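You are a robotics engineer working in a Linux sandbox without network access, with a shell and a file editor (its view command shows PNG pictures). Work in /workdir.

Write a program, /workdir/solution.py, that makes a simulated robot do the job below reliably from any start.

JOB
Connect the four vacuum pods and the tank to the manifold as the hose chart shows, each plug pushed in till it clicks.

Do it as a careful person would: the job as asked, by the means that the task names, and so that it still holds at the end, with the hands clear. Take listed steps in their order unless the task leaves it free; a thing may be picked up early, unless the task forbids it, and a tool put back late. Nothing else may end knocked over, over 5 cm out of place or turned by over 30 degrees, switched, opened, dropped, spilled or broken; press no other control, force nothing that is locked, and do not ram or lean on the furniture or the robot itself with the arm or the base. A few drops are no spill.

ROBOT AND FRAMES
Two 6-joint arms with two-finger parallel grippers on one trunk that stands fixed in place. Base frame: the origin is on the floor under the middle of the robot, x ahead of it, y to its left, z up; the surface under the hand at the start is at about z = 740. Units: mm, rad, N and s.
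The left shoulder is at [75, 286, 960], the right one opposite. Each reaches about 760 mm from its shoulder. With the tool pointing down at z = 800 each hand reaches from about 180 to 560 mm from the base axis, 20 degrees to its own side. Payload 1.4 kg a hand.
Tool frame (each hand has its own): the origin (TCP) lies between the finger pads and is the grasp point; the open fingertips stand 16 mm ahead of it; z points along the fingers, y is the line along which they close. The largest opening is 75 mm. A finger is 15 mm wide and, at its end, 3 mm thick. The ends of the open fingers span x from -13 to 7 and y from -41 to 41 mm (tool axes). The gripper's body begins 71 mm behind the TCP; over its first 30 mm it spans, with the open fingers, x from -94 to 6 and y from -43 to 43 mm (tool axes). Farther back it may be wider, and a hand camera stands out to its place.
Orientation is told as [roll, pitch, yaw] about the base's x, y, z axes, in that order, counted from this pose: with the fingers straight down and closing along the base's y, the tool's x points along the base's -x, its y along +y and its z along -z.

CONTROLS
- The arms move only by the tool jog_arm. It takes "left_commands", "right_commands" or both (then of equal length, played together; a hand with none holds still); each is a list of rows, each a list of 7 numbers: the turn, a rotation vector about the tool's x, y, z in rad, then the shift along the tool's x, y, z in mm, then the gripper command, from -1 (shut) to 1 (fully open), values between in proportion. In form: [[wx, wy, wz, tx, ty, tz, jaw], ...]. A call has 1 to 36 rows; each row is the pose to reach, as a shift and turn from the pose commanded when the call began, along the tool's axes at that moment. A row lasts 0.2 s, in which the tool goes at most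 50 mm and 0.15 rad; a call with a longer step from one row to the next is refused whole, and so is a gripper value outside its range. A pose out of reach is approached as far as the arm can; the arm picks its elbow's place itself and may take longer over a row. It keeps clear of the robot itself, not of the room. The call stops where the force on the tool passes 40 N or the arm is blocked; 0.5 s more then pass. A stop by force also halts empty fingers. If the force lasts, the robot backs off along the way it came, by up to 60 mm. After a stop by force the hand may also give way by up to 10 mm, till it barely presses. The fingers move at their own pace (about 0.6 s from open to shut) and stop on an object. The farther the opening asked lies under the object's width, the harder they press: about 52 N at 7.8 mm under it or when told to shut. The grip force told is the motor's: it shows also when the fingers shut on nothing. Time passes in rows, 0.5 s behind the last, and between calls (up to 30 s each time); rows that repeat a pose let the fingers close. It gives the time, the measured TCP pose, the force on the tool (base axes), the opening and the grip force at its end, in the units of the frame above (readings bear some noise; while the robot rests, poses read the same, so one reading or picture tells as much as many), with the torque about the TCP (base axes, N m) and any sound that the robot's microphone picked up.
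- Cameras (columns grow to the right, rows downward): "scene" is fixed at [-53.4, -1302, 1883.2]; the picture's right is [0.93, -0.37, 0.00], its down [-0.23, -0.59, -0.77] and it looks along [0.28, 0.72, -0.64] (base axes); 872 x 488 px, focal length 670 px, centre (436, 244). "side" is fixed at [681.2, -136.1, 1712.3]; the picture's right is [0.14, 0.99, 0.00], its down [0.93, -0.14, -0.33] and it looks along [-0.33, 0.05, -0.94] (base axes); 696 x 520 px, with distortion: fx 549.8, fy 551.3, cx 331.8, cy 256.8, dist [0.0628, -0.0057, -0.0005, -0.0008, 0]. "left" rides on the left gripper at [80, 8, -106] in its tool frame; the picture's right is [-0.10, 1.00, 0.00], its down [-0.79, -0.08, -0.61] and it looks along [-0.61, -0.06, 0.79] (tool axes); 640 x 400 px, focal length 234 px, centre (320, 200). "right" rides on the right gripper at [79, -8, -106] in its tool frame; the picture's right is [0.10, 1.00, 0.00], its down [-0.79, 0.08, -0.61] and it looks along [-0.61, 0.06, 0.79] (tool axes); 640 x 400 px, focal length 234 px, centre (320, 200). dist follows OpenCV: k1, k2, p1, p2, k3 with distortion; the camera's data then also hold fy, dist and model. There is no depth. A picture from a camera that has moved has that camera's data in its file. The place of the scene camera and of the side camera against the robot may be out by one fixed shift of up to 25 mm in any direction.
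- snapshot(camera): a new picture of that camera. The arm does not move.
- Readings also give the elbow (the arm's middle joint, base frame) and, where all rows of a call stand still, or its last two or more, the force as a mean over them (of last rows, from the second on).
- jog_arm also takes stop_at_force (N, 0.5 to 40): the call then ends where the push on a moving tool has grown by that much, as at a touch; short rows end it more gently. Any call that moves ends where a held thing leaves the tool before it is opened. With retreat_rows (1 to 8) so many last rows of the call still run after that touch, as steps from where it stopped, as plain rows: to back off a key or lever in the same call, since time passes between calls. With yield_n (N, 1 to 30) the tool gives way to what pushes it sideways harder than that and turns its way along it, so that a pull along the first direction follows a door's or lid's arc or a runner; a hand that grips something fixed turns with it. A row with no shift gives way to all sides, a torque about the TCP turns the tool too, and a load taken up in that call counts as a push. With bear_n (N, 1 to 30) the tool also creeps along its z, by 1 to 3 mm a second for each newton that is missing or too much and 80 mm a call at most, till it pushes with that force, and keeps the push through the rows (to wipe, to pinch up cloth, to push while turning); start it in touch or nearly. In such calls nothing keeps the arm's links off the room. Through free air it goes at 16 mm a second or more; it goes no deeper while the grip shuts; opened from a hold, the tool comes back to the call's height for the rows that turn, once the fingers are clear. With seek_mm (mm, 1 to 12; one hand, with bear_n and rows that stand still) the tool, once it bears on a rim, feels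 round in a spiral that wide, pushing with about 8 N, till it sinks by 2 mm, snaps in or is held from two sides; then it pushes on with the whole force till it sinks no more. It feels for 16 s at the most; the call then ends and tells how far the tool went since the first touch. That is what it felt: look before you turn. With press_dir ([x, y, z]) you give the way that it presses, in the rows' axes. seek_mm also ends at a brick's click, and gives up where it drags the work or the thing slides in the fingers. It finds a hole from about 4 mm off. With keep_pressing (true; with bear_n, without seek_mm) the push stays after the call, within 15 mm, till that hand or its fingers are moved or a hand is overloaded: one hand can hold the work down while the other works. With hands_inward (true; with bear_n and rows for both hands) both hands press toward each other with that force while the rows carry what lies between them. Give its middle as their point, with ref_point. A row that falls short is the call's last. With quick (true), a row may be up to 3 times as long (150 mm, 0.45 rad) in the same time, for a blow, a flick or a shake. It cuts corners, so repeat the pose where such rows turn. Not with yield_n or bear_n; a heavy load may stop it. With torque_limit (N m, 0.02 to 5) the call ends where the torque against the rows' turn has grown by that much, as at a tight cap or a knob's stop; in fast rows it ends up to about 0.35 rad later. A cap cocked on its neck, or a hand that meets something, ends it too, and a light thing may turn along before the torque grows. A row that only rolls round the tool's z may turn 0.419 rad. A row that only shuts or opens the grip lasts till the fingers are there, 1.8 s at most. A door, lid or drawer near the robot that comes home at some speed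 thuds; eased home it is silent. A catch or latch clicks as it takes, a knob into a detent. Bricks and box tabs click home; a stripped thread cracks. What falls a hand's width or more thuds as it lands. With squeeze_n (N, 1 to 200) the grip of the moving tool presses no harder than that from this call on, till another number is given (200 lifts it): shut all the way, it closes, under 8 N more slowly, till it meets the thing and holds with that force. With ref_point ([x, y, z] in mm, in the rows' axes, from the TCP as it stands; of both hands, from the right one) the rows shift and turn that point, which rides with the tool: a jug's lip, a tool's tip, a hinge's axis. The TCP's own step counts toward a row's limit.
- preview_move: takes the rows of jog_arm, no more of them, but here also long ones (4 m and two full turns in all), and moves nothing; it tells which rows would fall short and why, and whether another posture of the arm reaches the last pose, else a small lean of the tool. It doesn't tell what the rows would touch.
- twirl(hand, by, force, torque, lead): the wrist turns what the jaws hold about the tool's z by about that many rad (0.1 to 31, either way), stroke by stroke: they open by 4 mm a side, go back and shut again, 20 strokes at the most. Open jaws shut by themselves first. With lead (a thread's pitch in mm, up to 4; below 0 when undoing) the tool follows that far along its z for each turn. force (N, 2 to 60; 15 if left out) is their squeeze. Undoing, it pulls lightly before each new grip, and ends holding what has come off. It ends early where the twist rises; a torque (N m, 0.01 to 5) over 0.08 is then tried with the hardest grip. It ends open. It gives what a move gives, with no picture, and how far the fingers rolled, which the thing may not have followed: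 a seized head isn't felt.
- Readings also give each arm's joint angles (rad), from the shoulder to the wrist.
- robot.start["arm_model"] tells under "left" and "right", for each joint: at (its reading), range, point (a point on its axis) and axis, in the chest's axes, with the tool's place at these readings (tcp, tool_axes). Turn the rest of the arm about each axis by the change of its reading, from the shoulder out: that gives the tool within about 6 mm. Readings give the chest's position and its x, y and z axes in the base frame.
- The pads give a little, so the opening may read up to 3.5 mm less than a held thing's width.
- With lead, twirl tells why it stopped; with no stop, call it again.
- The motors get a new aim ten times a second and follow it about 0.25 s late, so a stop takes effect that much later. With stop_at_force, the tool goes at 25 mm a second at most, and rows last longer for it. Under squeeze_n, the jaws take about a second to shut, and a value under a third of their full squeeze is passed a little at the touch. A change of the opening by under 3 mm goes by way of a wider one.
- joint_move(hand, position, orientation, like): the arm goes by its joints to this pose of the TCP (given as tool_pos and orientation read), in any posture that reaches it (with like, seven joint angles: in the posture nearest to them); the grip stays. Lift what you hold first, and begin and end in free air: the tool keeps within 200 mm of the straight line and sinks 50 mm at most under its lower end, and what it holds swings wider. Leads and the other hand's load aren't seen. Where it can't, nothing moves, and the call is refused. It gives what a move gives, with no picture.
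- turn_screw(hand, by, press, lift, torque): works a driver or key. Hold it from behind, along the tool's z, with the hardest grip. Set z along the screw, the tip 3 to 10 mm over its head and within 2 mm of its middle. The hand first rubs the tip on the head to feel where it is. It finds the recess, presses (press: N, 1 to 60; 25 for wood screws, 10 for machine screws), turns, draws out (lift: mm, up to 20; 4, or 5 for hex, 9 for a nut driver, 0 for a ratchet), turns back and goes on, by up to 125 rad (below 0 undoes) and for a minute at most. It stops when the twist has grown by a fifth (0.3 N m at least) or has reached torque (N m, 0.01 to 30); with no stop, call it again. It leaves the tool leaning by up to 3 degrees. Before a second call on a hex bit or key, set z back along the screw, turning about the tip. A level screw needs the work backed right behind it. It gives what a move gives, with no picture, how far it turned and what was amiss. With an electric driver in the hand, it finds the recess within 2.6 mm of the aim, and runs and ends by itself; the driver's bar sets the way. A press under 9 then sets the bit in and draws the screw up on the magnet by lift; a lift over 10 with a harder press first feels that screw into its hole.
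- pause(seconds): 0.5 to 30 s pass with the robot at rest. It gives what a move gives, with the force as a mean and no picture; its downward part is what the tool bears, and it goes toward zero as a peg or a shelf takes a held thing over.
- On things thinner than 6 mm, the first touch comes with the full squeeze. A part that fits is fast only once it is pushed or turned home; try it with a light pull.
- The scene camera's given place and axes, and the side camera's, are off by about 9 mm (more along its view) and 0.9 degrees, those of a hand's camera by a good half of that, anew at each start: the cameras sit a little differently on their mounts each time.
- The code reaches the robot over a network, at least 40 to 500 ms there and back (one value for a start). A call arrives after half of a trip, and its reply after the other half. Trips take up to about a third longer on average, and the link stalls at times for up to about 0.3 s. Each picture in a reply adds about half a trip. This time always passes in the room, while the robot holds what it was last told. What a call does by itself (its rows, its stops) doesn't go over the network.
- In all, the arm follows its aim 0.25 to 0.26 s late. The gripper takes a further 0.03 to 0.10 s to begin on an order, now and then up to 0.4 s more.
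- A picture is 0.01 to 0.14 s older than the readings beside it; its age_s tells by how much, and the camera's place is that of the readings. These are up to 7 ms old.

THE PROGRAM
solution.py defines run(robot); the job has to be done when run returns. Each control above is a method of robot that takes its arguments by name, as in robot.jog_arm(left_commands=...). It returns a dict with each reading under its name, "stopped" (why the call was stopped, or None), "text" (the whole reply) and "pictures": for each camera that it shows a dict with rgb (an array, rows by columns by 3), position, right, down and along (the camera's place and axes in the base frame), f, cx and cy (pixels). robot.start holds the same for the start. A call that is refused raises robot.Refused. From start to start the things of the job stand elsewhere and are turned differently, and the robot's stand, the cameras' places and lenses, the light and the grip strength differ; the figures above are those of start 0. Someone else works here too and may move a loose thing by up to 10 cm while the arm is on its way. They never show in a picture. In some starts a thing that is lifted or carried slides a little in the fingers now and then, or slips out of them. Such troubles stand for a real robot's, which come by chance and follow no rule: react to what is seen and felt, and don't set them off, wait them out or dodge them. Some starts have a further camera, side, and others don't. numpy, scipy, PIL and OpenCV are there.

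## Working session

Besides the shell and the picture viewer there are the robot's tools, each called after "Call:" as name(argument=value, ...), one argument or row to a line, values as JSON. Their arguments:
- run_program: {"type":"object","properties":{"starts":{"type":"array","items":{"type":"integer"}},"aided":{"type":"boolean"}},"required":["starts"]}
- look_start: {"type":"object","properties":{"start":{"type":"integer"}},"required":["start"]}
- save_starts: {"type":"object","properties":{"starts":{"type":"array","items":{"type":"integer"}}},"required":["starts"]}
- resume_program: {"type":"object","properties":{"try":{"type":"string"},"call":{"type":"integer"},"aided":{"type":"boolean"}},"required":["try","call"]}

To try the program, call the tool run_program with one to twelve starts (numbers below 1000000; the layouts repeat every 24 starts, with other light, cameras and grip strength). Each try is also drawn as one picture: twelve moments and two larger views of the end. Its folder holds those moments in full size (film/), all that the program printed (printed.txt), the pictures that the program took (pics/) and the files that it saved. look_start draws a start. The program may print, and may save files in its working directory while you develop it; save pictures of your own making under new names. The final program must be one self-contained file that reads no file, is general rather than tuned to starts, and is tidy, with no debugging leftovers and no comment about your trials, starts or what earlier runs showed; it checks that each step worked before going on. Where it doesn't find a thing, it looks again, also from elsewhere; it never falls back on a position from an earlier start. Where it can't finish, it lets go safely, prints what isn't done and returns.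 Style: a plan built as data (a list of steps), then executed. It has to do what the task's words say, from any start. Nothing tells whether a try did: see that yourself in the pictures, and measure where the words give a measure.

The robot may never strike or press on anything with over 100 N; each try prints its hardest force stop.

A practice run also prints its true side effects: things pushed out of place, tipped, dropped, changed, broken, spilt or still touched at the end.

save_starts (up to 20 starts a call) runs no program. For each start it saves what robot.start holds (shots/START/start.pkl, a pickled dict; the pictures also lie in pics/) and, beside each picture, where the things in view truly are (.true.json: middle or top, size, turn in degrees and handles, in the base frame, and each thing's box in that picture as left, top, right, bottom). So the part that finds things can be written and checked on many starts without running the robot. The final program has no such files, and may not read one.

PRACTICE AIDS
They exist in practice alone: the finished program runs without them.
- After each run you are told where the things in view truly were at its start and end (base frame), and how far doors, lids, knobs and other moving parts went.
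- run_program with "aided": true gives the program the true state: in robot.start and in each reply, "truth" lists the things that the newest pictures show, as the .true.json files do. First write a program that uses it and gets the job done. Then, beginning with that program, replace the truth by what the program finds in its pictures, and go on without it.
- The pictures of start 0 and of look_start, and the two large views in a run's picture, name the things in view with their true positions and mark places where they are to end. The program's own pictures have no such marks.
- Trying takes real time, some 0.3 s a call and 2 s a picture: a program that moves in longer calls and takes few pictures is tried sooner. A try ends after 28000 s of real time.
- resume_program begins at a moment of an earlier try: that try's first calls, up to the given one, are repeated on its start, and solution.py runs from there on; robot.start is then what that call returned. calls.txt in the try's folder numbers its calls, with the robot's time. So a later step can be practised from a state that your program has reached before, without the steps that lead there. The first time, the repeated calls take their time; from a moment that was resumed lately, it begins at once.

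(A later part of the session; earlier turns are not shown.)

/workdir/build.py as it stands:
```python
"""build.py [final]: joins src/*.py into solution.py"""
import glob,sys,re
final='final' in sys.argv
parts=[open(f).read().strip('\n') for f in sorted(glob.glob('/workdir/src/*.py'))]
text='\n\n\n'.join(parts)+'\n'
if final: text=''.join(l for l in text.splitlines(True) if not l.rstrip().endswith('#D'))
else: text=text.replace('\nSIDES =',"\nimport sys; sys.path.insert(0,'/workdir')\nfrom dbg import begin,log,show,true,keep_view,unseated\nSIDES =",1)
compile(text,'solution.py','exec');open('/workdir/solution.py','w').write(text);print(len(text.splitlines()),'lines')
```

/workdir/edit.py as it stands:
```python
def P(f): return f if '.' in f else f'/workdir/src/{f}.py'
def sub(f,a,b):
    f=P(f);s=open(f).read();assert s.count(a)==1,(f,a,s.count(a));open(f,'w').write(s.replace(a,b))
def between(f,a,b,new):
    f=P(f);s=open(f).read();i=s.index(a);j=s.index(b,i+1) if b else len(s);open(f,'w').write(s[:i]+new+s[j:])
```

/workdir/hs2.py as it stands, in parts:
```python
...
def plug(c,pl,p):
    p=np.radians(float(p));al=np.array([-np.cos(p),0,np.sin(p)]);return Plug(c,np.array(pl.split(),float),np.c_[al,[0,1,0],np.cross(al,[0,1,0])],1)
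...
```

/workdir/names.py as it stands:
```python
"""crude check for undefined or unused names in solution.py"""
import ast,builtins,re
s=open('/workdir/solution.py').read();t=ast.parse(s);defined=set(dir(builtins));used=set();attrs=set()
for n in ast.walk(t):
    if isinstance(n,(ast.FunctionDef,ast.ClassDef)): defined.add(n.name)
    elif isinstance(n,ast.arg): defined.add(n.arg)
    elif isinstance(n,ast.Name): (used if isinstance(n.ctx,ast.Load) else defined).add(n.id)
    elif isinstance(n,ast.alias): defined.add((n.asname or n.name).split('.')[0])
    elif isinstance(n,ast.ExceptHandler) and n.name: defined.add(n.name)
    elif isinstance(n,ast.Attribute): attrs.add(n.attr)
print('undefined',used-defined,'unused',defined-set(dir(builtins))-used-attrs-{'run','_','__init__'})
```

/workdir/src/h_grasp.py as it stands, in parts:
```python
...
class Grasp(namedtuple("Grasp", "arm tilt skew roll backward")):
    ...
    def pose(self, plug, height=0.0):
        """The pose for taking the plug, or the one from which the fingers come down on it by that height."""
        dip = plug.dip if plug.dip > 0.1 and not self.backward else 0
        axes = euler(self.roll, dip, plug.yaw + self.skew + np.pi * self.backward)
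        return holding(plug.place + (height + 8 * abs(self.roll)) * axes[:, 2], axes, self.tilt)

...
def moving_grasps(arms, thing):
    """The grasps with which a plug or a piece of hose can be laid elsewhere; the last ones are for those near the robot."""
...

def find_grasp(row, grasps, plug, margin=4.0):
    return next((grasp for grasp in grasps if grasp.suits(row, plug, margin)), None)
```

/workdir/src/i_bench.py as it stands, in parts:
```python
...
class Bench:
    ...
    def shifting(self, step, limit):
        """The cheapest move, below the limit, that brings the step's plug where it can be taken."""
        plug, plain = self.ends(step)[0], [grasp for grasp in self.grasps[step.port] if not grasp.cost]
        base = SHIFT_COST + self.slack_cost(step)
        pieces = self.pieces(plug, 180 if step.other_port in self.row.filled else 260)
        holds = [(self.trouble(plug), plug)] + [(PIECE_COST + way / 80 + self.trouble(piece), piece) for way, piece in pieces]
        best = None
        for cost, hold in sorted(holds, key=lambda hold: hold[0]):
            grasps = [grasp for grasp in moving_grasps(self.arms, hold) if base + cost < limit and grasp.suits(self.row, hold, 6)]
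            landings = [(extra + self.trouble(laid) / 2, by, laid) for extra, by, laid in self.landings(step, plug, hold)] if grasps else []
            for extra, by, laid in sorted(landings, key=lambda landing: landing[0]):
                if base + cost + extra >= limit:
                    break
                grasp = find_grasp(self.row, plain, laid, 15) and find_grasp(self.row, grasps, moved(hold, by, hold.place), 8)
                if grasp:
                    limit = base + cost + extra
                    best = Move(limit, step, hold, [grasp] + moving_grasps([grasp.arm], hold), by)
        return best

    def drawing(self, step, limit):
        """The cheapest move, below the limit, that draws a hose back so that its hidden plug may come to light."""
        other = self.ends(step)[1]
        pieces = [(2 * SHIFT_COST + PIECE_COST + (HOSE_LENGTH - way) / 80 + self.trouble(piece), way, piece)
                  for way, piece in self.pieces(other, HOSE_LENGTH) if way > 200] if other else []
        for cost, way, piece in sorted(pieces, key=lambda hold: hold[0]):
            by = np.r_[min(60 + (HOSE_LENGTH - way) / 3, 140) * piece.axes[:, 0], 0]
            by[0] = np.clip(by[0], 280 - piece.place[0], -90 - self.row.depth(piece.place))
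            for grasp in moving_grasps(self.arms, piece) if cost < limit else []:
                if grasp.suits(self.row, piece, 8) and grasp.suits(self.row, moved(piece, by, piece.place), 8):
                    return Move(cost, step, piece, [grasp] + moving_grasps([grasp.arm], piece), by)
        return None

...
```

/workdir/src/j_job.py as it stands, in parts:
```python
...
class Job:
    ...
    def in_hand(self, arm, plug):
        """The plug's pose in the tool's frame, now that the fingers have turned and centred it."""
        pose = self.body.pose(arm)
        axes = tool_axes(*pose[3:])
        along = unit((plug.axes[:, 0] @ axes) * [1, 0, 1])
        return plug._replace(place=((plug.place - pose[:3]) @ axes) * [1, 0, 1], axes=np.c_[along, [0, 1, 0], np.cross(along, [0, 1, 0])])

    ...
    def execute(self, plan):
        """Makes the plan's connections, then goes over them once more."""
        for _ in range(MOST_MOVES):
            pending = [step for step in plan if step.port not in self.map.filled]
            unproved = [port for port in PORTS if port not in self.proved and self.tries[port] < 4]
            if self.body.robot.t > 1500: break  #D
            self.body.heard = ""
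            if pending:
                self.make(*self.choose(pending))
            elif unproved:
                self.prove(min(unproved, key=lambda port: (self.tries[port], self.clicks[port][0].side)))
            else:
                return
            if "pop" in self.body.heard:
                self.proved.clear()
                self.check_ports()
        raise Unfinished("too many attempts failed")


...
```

```bash
cd /workdir; python - <<'E'
from edit import *
sub('j_job',"""        return plug._replace(place=((plug.place - pose[:3]) @ axes) * [1, 0, 1], axes=np.c_[along, [0, 1, 0], np.cross(along, [0, 1, 0])])""",
"""        across = [0, -np.sign(along[0]), 0]
        return plug._replace(place=((plug.place - pose[:3]) @ axes) * [1, 0, 1], axes=np.c_[along, across, np.cross(along, across)])""")
sub('h_grasp',"        dip = plug.dip if plug.dip > 0.1 and not self.backward else 0\n","        dip = min(plug.dip, max(self.tilt, 0)) if plug.dip > 0.1 and not self.backward else 0\n")
sub('h_grasp',"def find_grasp(",'''def akin(grasp, thing):
    """A moving grasp, and those to fall back on if the thing lies a little differently."""
    return [grasp] + [other for other in moving_grasps([grasp.arm], thing)
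                      if other.backward == grasp.backward and other.skew * grasp.skew >= 0]


def find_grasp(''')
sub('i_bench',"[grasp] + moving_grasps([grasp.arm], hold)","akin(grasp, hold)")
sub('i_bench',"[grasp] + moving_grasps([grasp.arm], piece)","akin(grasp, piece)")
sub('j_job',"robot.t > 1500","robot.t > 1100")
E
python build.py; python names.py; cat t9.py | head -30; OMP_NUM_THREADS=1 python t9.py 028/47:258,294 028/38:174,300 2>&1 | tail -20
```

```text
1649 lines
undefined set() unused set()
"""t9.py run:n ... planner on recorded vantage views"""
from off import *
import pickle
st=pickle.load(open('shots/0/start.pkl','rb'));arms=[Arm(st,s) for s in SIDES]
CH={'green':('POD 4','C'),'blue':('POD 2','D'),'red':('POD 3','A'),'black':('TANK','IN'),'yellow':('POD 1','B')}
plan=[Step(c,a,b) for c,(p,q) in CH.items() for a,b in((p,q),(q,p))]
for a in sys.argv[1:]:
  r,ns=a.split(':');V=views(r.replace('/','_start'))
  for n in map(int,ns.split(',')):
    ms=[max(m for m in V if m<=n+1 and V[m]['gap']>70)]
    while max([m for m in V if m<ms[-1]])>=ms[-1]-2 and V[max([m for m in V if m<ms[-1]])]['gap']>70 and len(ms)<6: ms.append(max([m for m in V if m<ms[-1]]))
    vs=[mkview(V[m]) for m in ms if V[m]['tool_axes'][0,2]<.3];m=vs[0].map;t=time.time()
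    G={p:plugging_grasps(arms,m,p) for p in PORTS};b=Bench(m,G,arms,[])
    for v in vs: b.add(v,{s.colour for s in plan if s.port not in m.filled})
    print(r,n,len(vs),'views %.1fs'%(time.time()-t))
    for s in [s for s in plan if s.port not in m.filled and(s.port not in MANIFOLD or s.other_port in m.filled)]:
        t=time.time();a=b.plugging(s);c=b.best_move(s,45);e=b.ends(s)[0]
        print('  ',s.colour,s.port,e and '(%d %d %d f%.2f)'%(*e.place[:2],np.degrees(e.yaw),e.fit),a and '%.1f%s'%(a.cost,a.grasps[0].arm.side[0]),'|',c and('direct' if c.by is None else '%.1f %s (%d %d) %s t%.1f%s by %d %d %d'%(c.cost,type(c.thing).__name__,*c.thing.place[:2],c.grasps[0].arm.side[0],c.grasps[0].tilt,'b'*c.grasps[0].backward,*c.by[:2],np.degrees(c.by[3]))),'%.1fs'%(time.time()-t))
028/47 258 6 views 1.1s
   yellow POD 1 (164 318 95 f0.81) None | 11.2 Piece (171 242) l t-0.4b by 89 8 -26 1.6s
028/47 294 6 views 0.6s
   yellow POD 1 (165 321 100 f0.78) None | 11.3 Piece (170 261) l t-0.4b by 86 38 -23 2.1s
028/38 174 4 views 2.2s
   blue POD 2 (347 359 80 f0.84) 0.1l | direct 0.0s
   red POD 3 (329 -292 -80 f0.69) 0.0r | direct 0.0s
   yellow POD 1 (262 215 89 f0.85) 4.5l | direct 0.2s
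028/38 300 6 views 2.8s
   green POD 4 None None | 13.7 Piece (417 -203) r t-0.2 by -55 54 0 0.7s
   blue D (282 -140 -89 f0.61) 0.2l | direct 0.0s
   yellow POD 1 (262 216 84 f0.83) 3.4l | direct 0.2s
```

```bash
cd /workdir && ls && wc -l src/*.py solution.py
```

```text
__pycache__
aq.py
arm1.py
build.py
calls.py
cand.pkl
cand2.pkl
cases.pkl
dbg.py
det.pkl
det2.py
detres.pkl
devlib.py
dirF.pkl
dircases.pkl
edit.py
ex.py
exp
grips.pkl
held.pkl
hg.py
hs.py
hs2.py
hv.py
hz.py
lay.pkl
lay.py
lay2.py
lg.py
lowfit0.pkl
lowfit1.pkl
lows.pkl
lows_small.pkl
mont.py
mv.py
names.py
nose.pkl
off.py
old
pf.py
ph0.pkl
ph1.pkl
picks.pkl
pics
pieces.pkl
pk.py
pops.py
pq.py
pv.py
rec.py
runs
s.sh
seat.pkl
shots
sm.py
solution.py
src
start0
t1.py
t10.py
t11.py
t12.py
t13.py
t14.py
t15.py
t16.py
t17.py
t18.py
t19.py
t2.py
t20.py
t21.py
t22.py
t23.py
t24.py
t25.py
t26.py
t27.py
t28.py
t29.py
t3.py
t30.py
t31.py
t32.py
t33.py
t34.py
t35.py
t36.py
t37.py
t38.py
t39.py
t4.py
t40.py
t41.py
t42.py
t43.py
t44.py
t45.py
t46.py
t47.py
t48.py
t49.py
t5.py
t50.py
t51.py
t52.py
t6.py
t7.py
t8.py
t9.py
top.py
tp.py
tr.py
tv.py
v
vis.pkl
vis0.py
z.py
    40 src/a_head.py
   125 src/b_arm.py
   177 src/c_view.py
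   186 src/d_map.py
   289 src/e_plug.py
    29 src/f_chart.py
    94 src/g_body.py
    99 src/h_grasp.py
   180 src/i_bench.py
   416 src/j_job.py
  1649 solution.py
  3284 total
```

```bash
cd /workdir && cat src/a_head.py src/b_arm.py src/c_view.py
```

```text
"""Connects the vacuum pods and the tank to the manifold as the hose chart shows.

Units are mm, rad and N, in the robot's base frame unless a name says otherwise.
"""
from collections import Counter, namedtuple
from itertools import permutations, product

import cv2
import numpy as np
from scipy.spatial.transform import Rotation

SIDES = {"right": -1, "left": 1}
UP = np.array([0.0, 0.0, 1.0])
TABLE = 740.0


def unit(v):
    return v / np.linalg.norm(v, axis=-1, keepdims=True)


def turn(vector):
    return cv2.Rodrigues(np.asarray(vector, float))[0]


def turn_of(matrix):
    return cv2.Rodrigues(np.ascontiguousarray(matrix))[0].ravel()


def euler(roll, pitch, yaw):
    return turn([0, 0, yaw]) @ turn([0, pitch, 0]) @ turn([roll, 0, 0])


def wrap(angle):
    return (angle + np.pi) % (2 * np.pi) - np.pi


def heading(yaw):
    return np.array([np.cos(yaw), np.sin(yaw), 0.0])


# ---------------------------------------------------------------- arms

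JOINTS = [0, 1, 3, 4, 5, 6]
FINGERS_DOWN = np.diag([-1.0, 1.0, -1.0])
PLAY = np.array([0.8, 4, 2, 10, 8, 8]) * 1e-3  # dead band of each joint's friction
BACKLASH = np.array([2.7, 1.3, 0.25, 0.45, 1.5, 0]) * 1e-3  # by which each link trails its motor
STILL = np.array([0.3, 0.4, 0.4, 1, 1, 3]) * 1e-3  # turns too small to be worth crossing it
GIVE = np.array([4, 4, 4, 85, 85, 85]) * 1e-3  # rad per N m that each joint yields
SAG = 0.07  # no free joint rests farther than this from its aim
WIDE_OPEN = 75.0


def tool_axes(yaw, tilt, roll=0.0):
    """Axes of a tool whose fingers lean by `tilt` from straight down toward `yaw`."""
    return euler(roll, -tilt, yaw) @ FINGERS_DOWN


def tool_angles(axes):
    roll, pitch, yaw = Rotation.from_matrix(axes @ FINGERS_DOWN).as_euler("xyz")
    return np.array([yaw, -pitch, roll])


class Chain:
    """Forward and inverse kinematics of one arm."""

    def __init__(self, start, side):
        model = start["arm_model"][side]
        chest, origin = np.array(start["chest axes"]).T, np.array(start["chest position"])
        self.at = np.array(model["at"])[JOINTS]
        self.low, self.high = np.array(model["range"])[JOINTS].T
        self.points = np.array(model["point"])[JOINTS] @ chest.T + origin
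        self.axes = unit(np.array(model["axis"])[JOINTS] @ chest.T)
        self.tcp = chest @ model["tcp"] + origin
        self.tool = Rotation.from_matrix(chest @ np.array(model["tool_axes"]).T).as_matrix()

    def solve(self, q):
        """The tool's place, axes and Jacobian at joint angles q."""
        rot, shift, axes, points = np.eye(3), np.zeros(3), [], []
        for axis, point, angle in zip(self.axes, self.points, q - self.at):
            axes.append(rot @ axis)
            points.append(rot @ point + shift)
            rot = rot @ turn(axis * angle)
            shift = points[-1] - rot @ point
        place, axes = rot @ self.tcp + shift, np.array(axes)
        return place, rot @ self.tool, np.vstack([np.cross(axes, place - points).T, axes.T])

    def pose(self, q):
        return self.solve(q)[:2]

    def angles(self, place, axes, q, margin=0.0):
        """Joint angles near q for a pose, and by how much they miss it."""
        scale = np.repeat([1.0, 200.0], 3)
        for _ in range(30):
            here, here_axes, jacobian = self.solve(q)
            error = scale * np.r_[place - here, turn_of(axes @ here_axes.T)]
            if np.abs(error).max() < 0.01:
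                break
            jacobian = jacobian * scale[:, None]
            step = np.linalg.solve(jacobian.T @ jacobian + 25 * np.eye(6), jacobian.T @ error)
            q = np.clip(q + step * min(1, 0.4 / np.abs(step).max()), self.low + margin, self.high - margin)
        return q, np.linalg.norm(error)

    def reaches(self, pose):
        """Whether the pose lies well inside the arm's range, elbow up."""
        axes = tool_axes(*pose[3:])
        wrist = pose[:3] - 200 * axes[:, 2] - self.points[0]
        swing = np.arctan2(wrist[1], wrist[0])
        if abs(swing) > 1.75 or abs(swing - pose[3]) > 2.5:
            return False
        guess = np.array([swing, 0.5, 1.8, 0.6, 1.57, np.clip(swing - pose[3], -2, 2)])
        return self.angles(pose[:3], axes, guess, margin=np.array([0.1, 0.1, 0.2, 0.06, 0.2, 0.1]))[1] < 1


class Arm:
    """One arm: what it reads, what it was last told, and where its camera is said to sit."""

    def __init__(self, start, side):
        self.side, self.chain = side, Chain(start, side)
        self.motors, self.lag = np.array(start[f"{side}_joint angles"])[JOINTS], np.zeros(6)
        self.q = self.gap = None
        self.read(start)
        self.aim, self.slack, self.opening = self.q, np.zeros(6), WIDE_OPEN
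        picture, (place, axes) = start["pictures"][side], self.chain.pose(self.q)
        camera = Rotation.from_matrix(np.array([picture["right"], picture["down"], picture["along"]]).T)
        self.camera_place, self.camera_axes = (picture["position"] - place) @ axes, axes.T @ camera.as_matrix()
        self.white = bench_white(picture["rgb"])

    def read(self, reply):
        axes = euler(*reply[f"{self.side}_orientation"]) @ FINGERS_DOWN
        rough = np.array(reply[f"{self.side}_joint angles"])[JOINTS]
        motors = self.chain.angles(np.array(reply[f"{self.side}_tool_pos"]), axes, rough, margin=-0.2)[0]
        self.motors, self.lag = motors, np.clip(self.lag + motors - self.motors, -BACKLASH, BACKLASH)
        self.q = motors - self.lag
        self.gap = reply[f"{self.side}_finger_gap"]

    def lead(self, postures):
        """The aims that bring the links through these postures in spite of sag, friction and backlash."""
        aims, q, aim, slack, lag = [], self.q, self.aim, self.slack, self.lag
        for posture in postures:
            sense = np.sign(posture - q) * (np.abs(posture - q) > STILL)
            way, take_up = (posture - q) * np.abs(sense), (BACKLASH * sense - lag) * np.abs(sense)
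            step = way + take_up + 0.8 * (PLAY * sense - slack) * np.abs(sense)
            q, aim, slack, lag = q + way, aim + step, np.clip(slack + step, -PLAY, PLAY), lag + take_up
            self.motors = np.where(np.abs(q - postures[-1]) > 0.012, q, self.motors)
            aims.append(np.clip(aim, self.chain.low + 0.005, self.chain.high - 0.005))
        return aims

    def in_steps(self, aims):
        """The aims, with others put between where one row would be too long."""
        steps = []
        for last, aim in zip([self.aim] + aims, aims):
            (a, a_axes), (b, b_axes) = self.chain.pose(last), self.chain.pose(aim)
            count = int(max(np.linalg.norm(b - a) / 48, np.linalg.norm(turn_of(b_axes @ a_axes.T)) / 0.142)) + 1
            steps += [last + (aim - last) * (k + 1) / count for k in range(count)]
        return steps

    def rows(self, aims):
        """The rows of one jog_arm call for these aims."""
        origin, origin_axes = self.chain.pose(self.aim)
        return [np.r_[turn_of(origin_axes.T @ axes), (place - origin) @ origin_axes, 2 * self.opening / WIDE_OPEN - 1].tolist()
                for place, axes in map(self.chain.pose, aims)]

    def told(self, aims):
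        for aim in aims:
            self.aim, self.slack = aim, np.clip(self.slack + aim - self.aim, -PLAY, PLAY)
# ---------------------------------------------------------------- pictures

HUES = {"red": 2, "yellow": 52, "green": 133, "blue": 219}
FAINT = {"red": 0.26, "yellow": 0.3, "green": 0.15, "blue": 0.26, "black": 0.2}  # the least ink of a hose
COLOURS = [*HUES, "black"]
FINGERTIP = np.array([6.5, 1.55, 15.5])  # rear corner of a fingertip, y counted from its pad
FINGER = np.array([(x, y, z) for xs, ys, z in (((-5, 6.5), (1.2, 3.5), 15.5), ((-33, 6.5), (1.2, 12), -20),
                                               ((-66, 6.5), (1.2, 24), -45), ((-90, 6.5), (1.2, 30), -68))
                   for x in xs for y in ys], float)
PALM_HALF_WIDTH = 44
PALM = np.array([(x, y * half, z) for x in (-94, 7) for y in (-1, 1) for half, z in ((PALM_HALF_WIDTH, -68), (62, -105), (62, -125))], float)


def sample(image, pixels):
    """Image values at sub-pixel places; NaN outside the picture."""
    grid = pixels.reshape(-1, pixels.shape[-2], 2).astype(np.float32)
    values = cv2.remap(np.ascontiguousarray(image), grid, None, cv2.INTER_LINEAR, borderMode=cv2.BORDER_CONSTANT, borderValue=[np.nan] * 4)
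    return values.reshape(pixels.shape[:-1] + image.shape[2:])


def bench_white(rgb):
    """The colour of the bare bench in a picture that looks down on it."""
    pixels = rgb[:160:3, ::3].reshape(-1, 3).astype(np.float32)
    return np.median(pixels[pixels.min(1) >= np.median(pixels.min(1))], axis=0)


class View:
    """A hand camera's picture, scaled so that the bench is white, and where it was taken."""

    def __init__(self, picture, arm):
        self.arm, self.q, self.gap = arm, arm.q, arm.gap
        self.rgb = picture["rgb"].astype(np.float32) / arm.white
        self.hue, self.saturation, self.value = cv2.split(cv2.cvtColor(self.rgb, cv2.COLOR_RGB2HSV))
        self.chroma = self.saturation * self.value
        self.focus = picture["f"]
        self.centre = np.array([picture["cx"], picture["cy"]]) - 0.5
        self.place = self.axes = self.tool_place = self.tool_axes = self.blind = None
        self.inks, self.shares, self.stacks, self.ports = {}, {}, {}, []

    @property
    def eye(self):
        """The camera's place in the tool's frame."""
        return (self.place - self.tool_place) @ self.tool_axes

    def project(self, points):
        local = (points - self.place) @ self.axes
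        return local[..., :2] / np.maximum(local[..., 2:], 1) * self.focus + self.centre

    def rays(self, pixels):
        flat = (pixels - self.centre) / self.focus
        return np.concatenate([flat, np.ones_like(flat[..., :1])], -1) @ self.axes.T

    def on_plane(self, pixels, point, normal):
        """Where the pixels' rays meet a plane; NaN where they don't."""
        rays = self.rays(pixels)
        reach = ((point - self.place) @ normal) / (rays @ normal + 1e-12)
        return self.place + rays * np.where(reach > 0, reach, np.nan)[..., None]

    def at(self, image, points):
        """Image values where the points show; NaN behind the gripper."""
        pixels = self.project(points)
        values = sample(image, pixels)
        values[~(sample(self.blind, pixels) < 0.5)] = np.nan
        return values

    def in_hand(self, image, points):
        """Image values at points given in the tool's frame."""
        return sample(image, self.project(self.tool_place + points @ self.tool_axes.T))

    def fingertips(self):
        return self.tool_place + ((FINGERTIP + [0, self.gap / 2, 0]) * [[1, -1, 1], [1, 1, 1]]) @ self.tool_axes.T

    def mask_gripper(self):
        """Marks the pixels that the hand itself covers."""
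        self.blind = np.zeros(self.value.shape, np.float32)
        fingers = [(FINGER + [0, self.gap / 2, 0]) * [1, side, 1] for side in (-1, 1)]
        for part in [f[k:k + 8] for f in fingers for k in (0, 4, 8)] + [PALM]:
            pixels = self.project(self.tool_place + part @ self.tool_axes.T)
            cv2.fillConvexPoly(self.blind, cv2.convexHull(pixels.round().astype(np.int32)), 1)
        self.blind = cv2.dilate(self.blind, np.ones((3, 3)))
        self.blind[[0, -1]] = self.blind[:, [0, -1]] = 1

    def ink(self, colour):
        """How strongly each pixel has this hose colour: 0 on the bench, about 0.4 on a plug."""
        if colour not in self.inks:
            if colour == "black":
                wide = cv2.copyMakeBorder(cv2.blur(self.value, (5, 5)), *[30] * 4, cv2.BORDER_REPLICATE)
                ground = cv2.morphologyEx(wide, cv2.MORPH_CLOSE, np.ones((55, 55)))[30:-30, 30:-30]
                shade = self.value / np.clip(ground, 0.1, 1.1)
                self.inks[colour] = np.clip(0.8 - shade, 0, 0.45) * np.clip(3 - self.chroma / 0.04, 0, 1) * (ground > 0.4)
            else:
                self.inks[colour] = self.chroma * (np.abs((self.hue - HUES[colour] + 180) % 360 - 180) < 19)
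        return self.inks[colour]

    def share(self, colour):
        """How much of each pixel a thing of this hose colour fills, from 0 to 1."""
        if colour not in self.shares:
            ink = self.ink(colour)
            if colour == "black":
                self.shares[colour] = np.clip(2.4 * ink + 0.12, 0, 1) * (ink > 0)
            else:
                full = cv2.dilate(ink, np.ones((5, 5)))
                self.shares[colour] = np.clip(ink / np.maximum(full, 0.01), 0, 1) * (full > FAINT[colour])
        return self.shares[colour]

    def layers(self, colour):
        """The ink of a colour, and how much of each pixel the other hoses fill."""
        if colour not in self.stacks:
            others = [np.clip(2 * self.ink(other) / FAINT[other] - 1.4, 0, 1) for other in COLOURS if other != colour]
            self.stacks[colour] = np.dstack([self.ink(colour), np.max(others, axis=0)])
        return self.stacks[colour]


def find_fingertips(views):
    """Pixels of the open fingers' tips, from pictures in which only the background differs."""
    view, value = views[-1], np.max([np.minimum(view.value, 0.9) for view in views], axis=0)
    solid = cv2.morphologyEx((value < 0.5).astype(np.uint8), cv2.MORPH_OPEN, np.ones((9, 9)))
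    found = []
    for u, v in view.project(view.fingertips()).astype(int):
        rows, columns = np.nonzero(solid[v - 25:v + 50, u - 35:u + 35])
        if not len(rows):
            return None
        u, v = int(columns[rows == rows.min()].mean()) + u - 35, rows.min() + v - 25
        patch = value[v - 22:v + 1, u - 14:u + 15]
        ground, finger = 0.85 * np.percentile(patch, 70), 1.2 * np.percentile(patch, 2)
        cover = np.clip((ground - patch) / max(ground - finger, 0.1), 0, 1)
        width = cover.sum(1)
        above = np.nonzero(width < 2)[0]
        if not len(above) or above[-1] > 19:
            return None
        k = above[-1]
        across = cover[k + 1:k + 3].sum(0)
        found.append([u - 14 + across @ np.arange(29) / across.sum(), v - 22 + k + (2 - width[k]) / (width[k + 1] - width[k])])
    return np.array(found)


def find_holes(view, face, normal, scales):
    """Pixels of the dark holes in brass nuts on the plane of the fixtures' faces."""
    red = cv2.GaussianBlur(view.rgb[..., 0], (0, 0), 1.2)
    rows, columns = np.nonzero((red == cv2.erode(red, np.ones((5, 5)))) & (red < 0.65) & (view.blind == 0))
    points = view.on_plane(np.c_[columns, rows].astype(float), face, normal)
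    points = points[(np.abs(points[:, 2] - face[2]) < 90) & (np.linalg.norm(points - view.place, axis=1) < 620)]
    if not len(points):
        return np.zeros((0, 2))
    across = np.cross(UP, normal)
    angles = np.arange(12) * np.pi / 6
    circle = np.outer(np.cos(angles), across) + np.outer(np.sin(angles), UP)
    disc = np.vstack([radius * circle for radius in np.arange(0.5, 5.6, 0.5)])
    area = np.linalg.norm(disc, axis=1)

    def around(image, middles, radius):
        """Values on a ring; those across it stand in for any that a finger hides."""
        values = view.at(image, middles[:, None] + radius * circle)
        return np.nan_to_num(np.where(np.isnan(values), np.roll(values, 6, axis=1), values))

    holes = []
    for scale in scales:
        near = points[around(red, points, 7 * scale).min(1) > sample(red, view.project(points)[None])[0]]
        for _ in range(5):
            if len(near):
                level = view.at(red, near[:, None] + scale * disc)
                weight = np.clip(np.percentile(level, 55, axis=1)[:, None] - level, 0, None) * area + 1e-9
                near = (near + scale * (weight @ disc) / weight.sum(1)[:, None])[np.isfinite(weight).all(1)]
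        if not len(near):
            continue
        ring, core = around(view.rgb, near, 7 * scale), around(view.rgb[..., 0], near, 1.2 * scale).mean(1)
        brass = (ring[..., 0] - ring[..., 2]) / np.maximum(ring[..., 0], 0.2)
        golden = np.abs(np.median(ring[..., 1] / np.maximum(ring[..., 0], 0.01), axis=1) - 0.82) < 0.13
        score = np.minimum(np.percentile(brass, 15, axis=1), 1 - core / np.maximum(np.percentile(ring[..., 0], 15, axis=1), 0.1))
        holes += [(s, p) for s, p in zip(score[golden], view.project(near[golden])) if s > 0.2]
    kept = []
    for _, pixel in sorted(holes, key=lambda hole: -hole[0]):
        if all(np.linalg.norm(pixel - other) > 6 for other in kept):
            kept.append(pixel)
    return np.array(kept).reshape(-1, 2)
```

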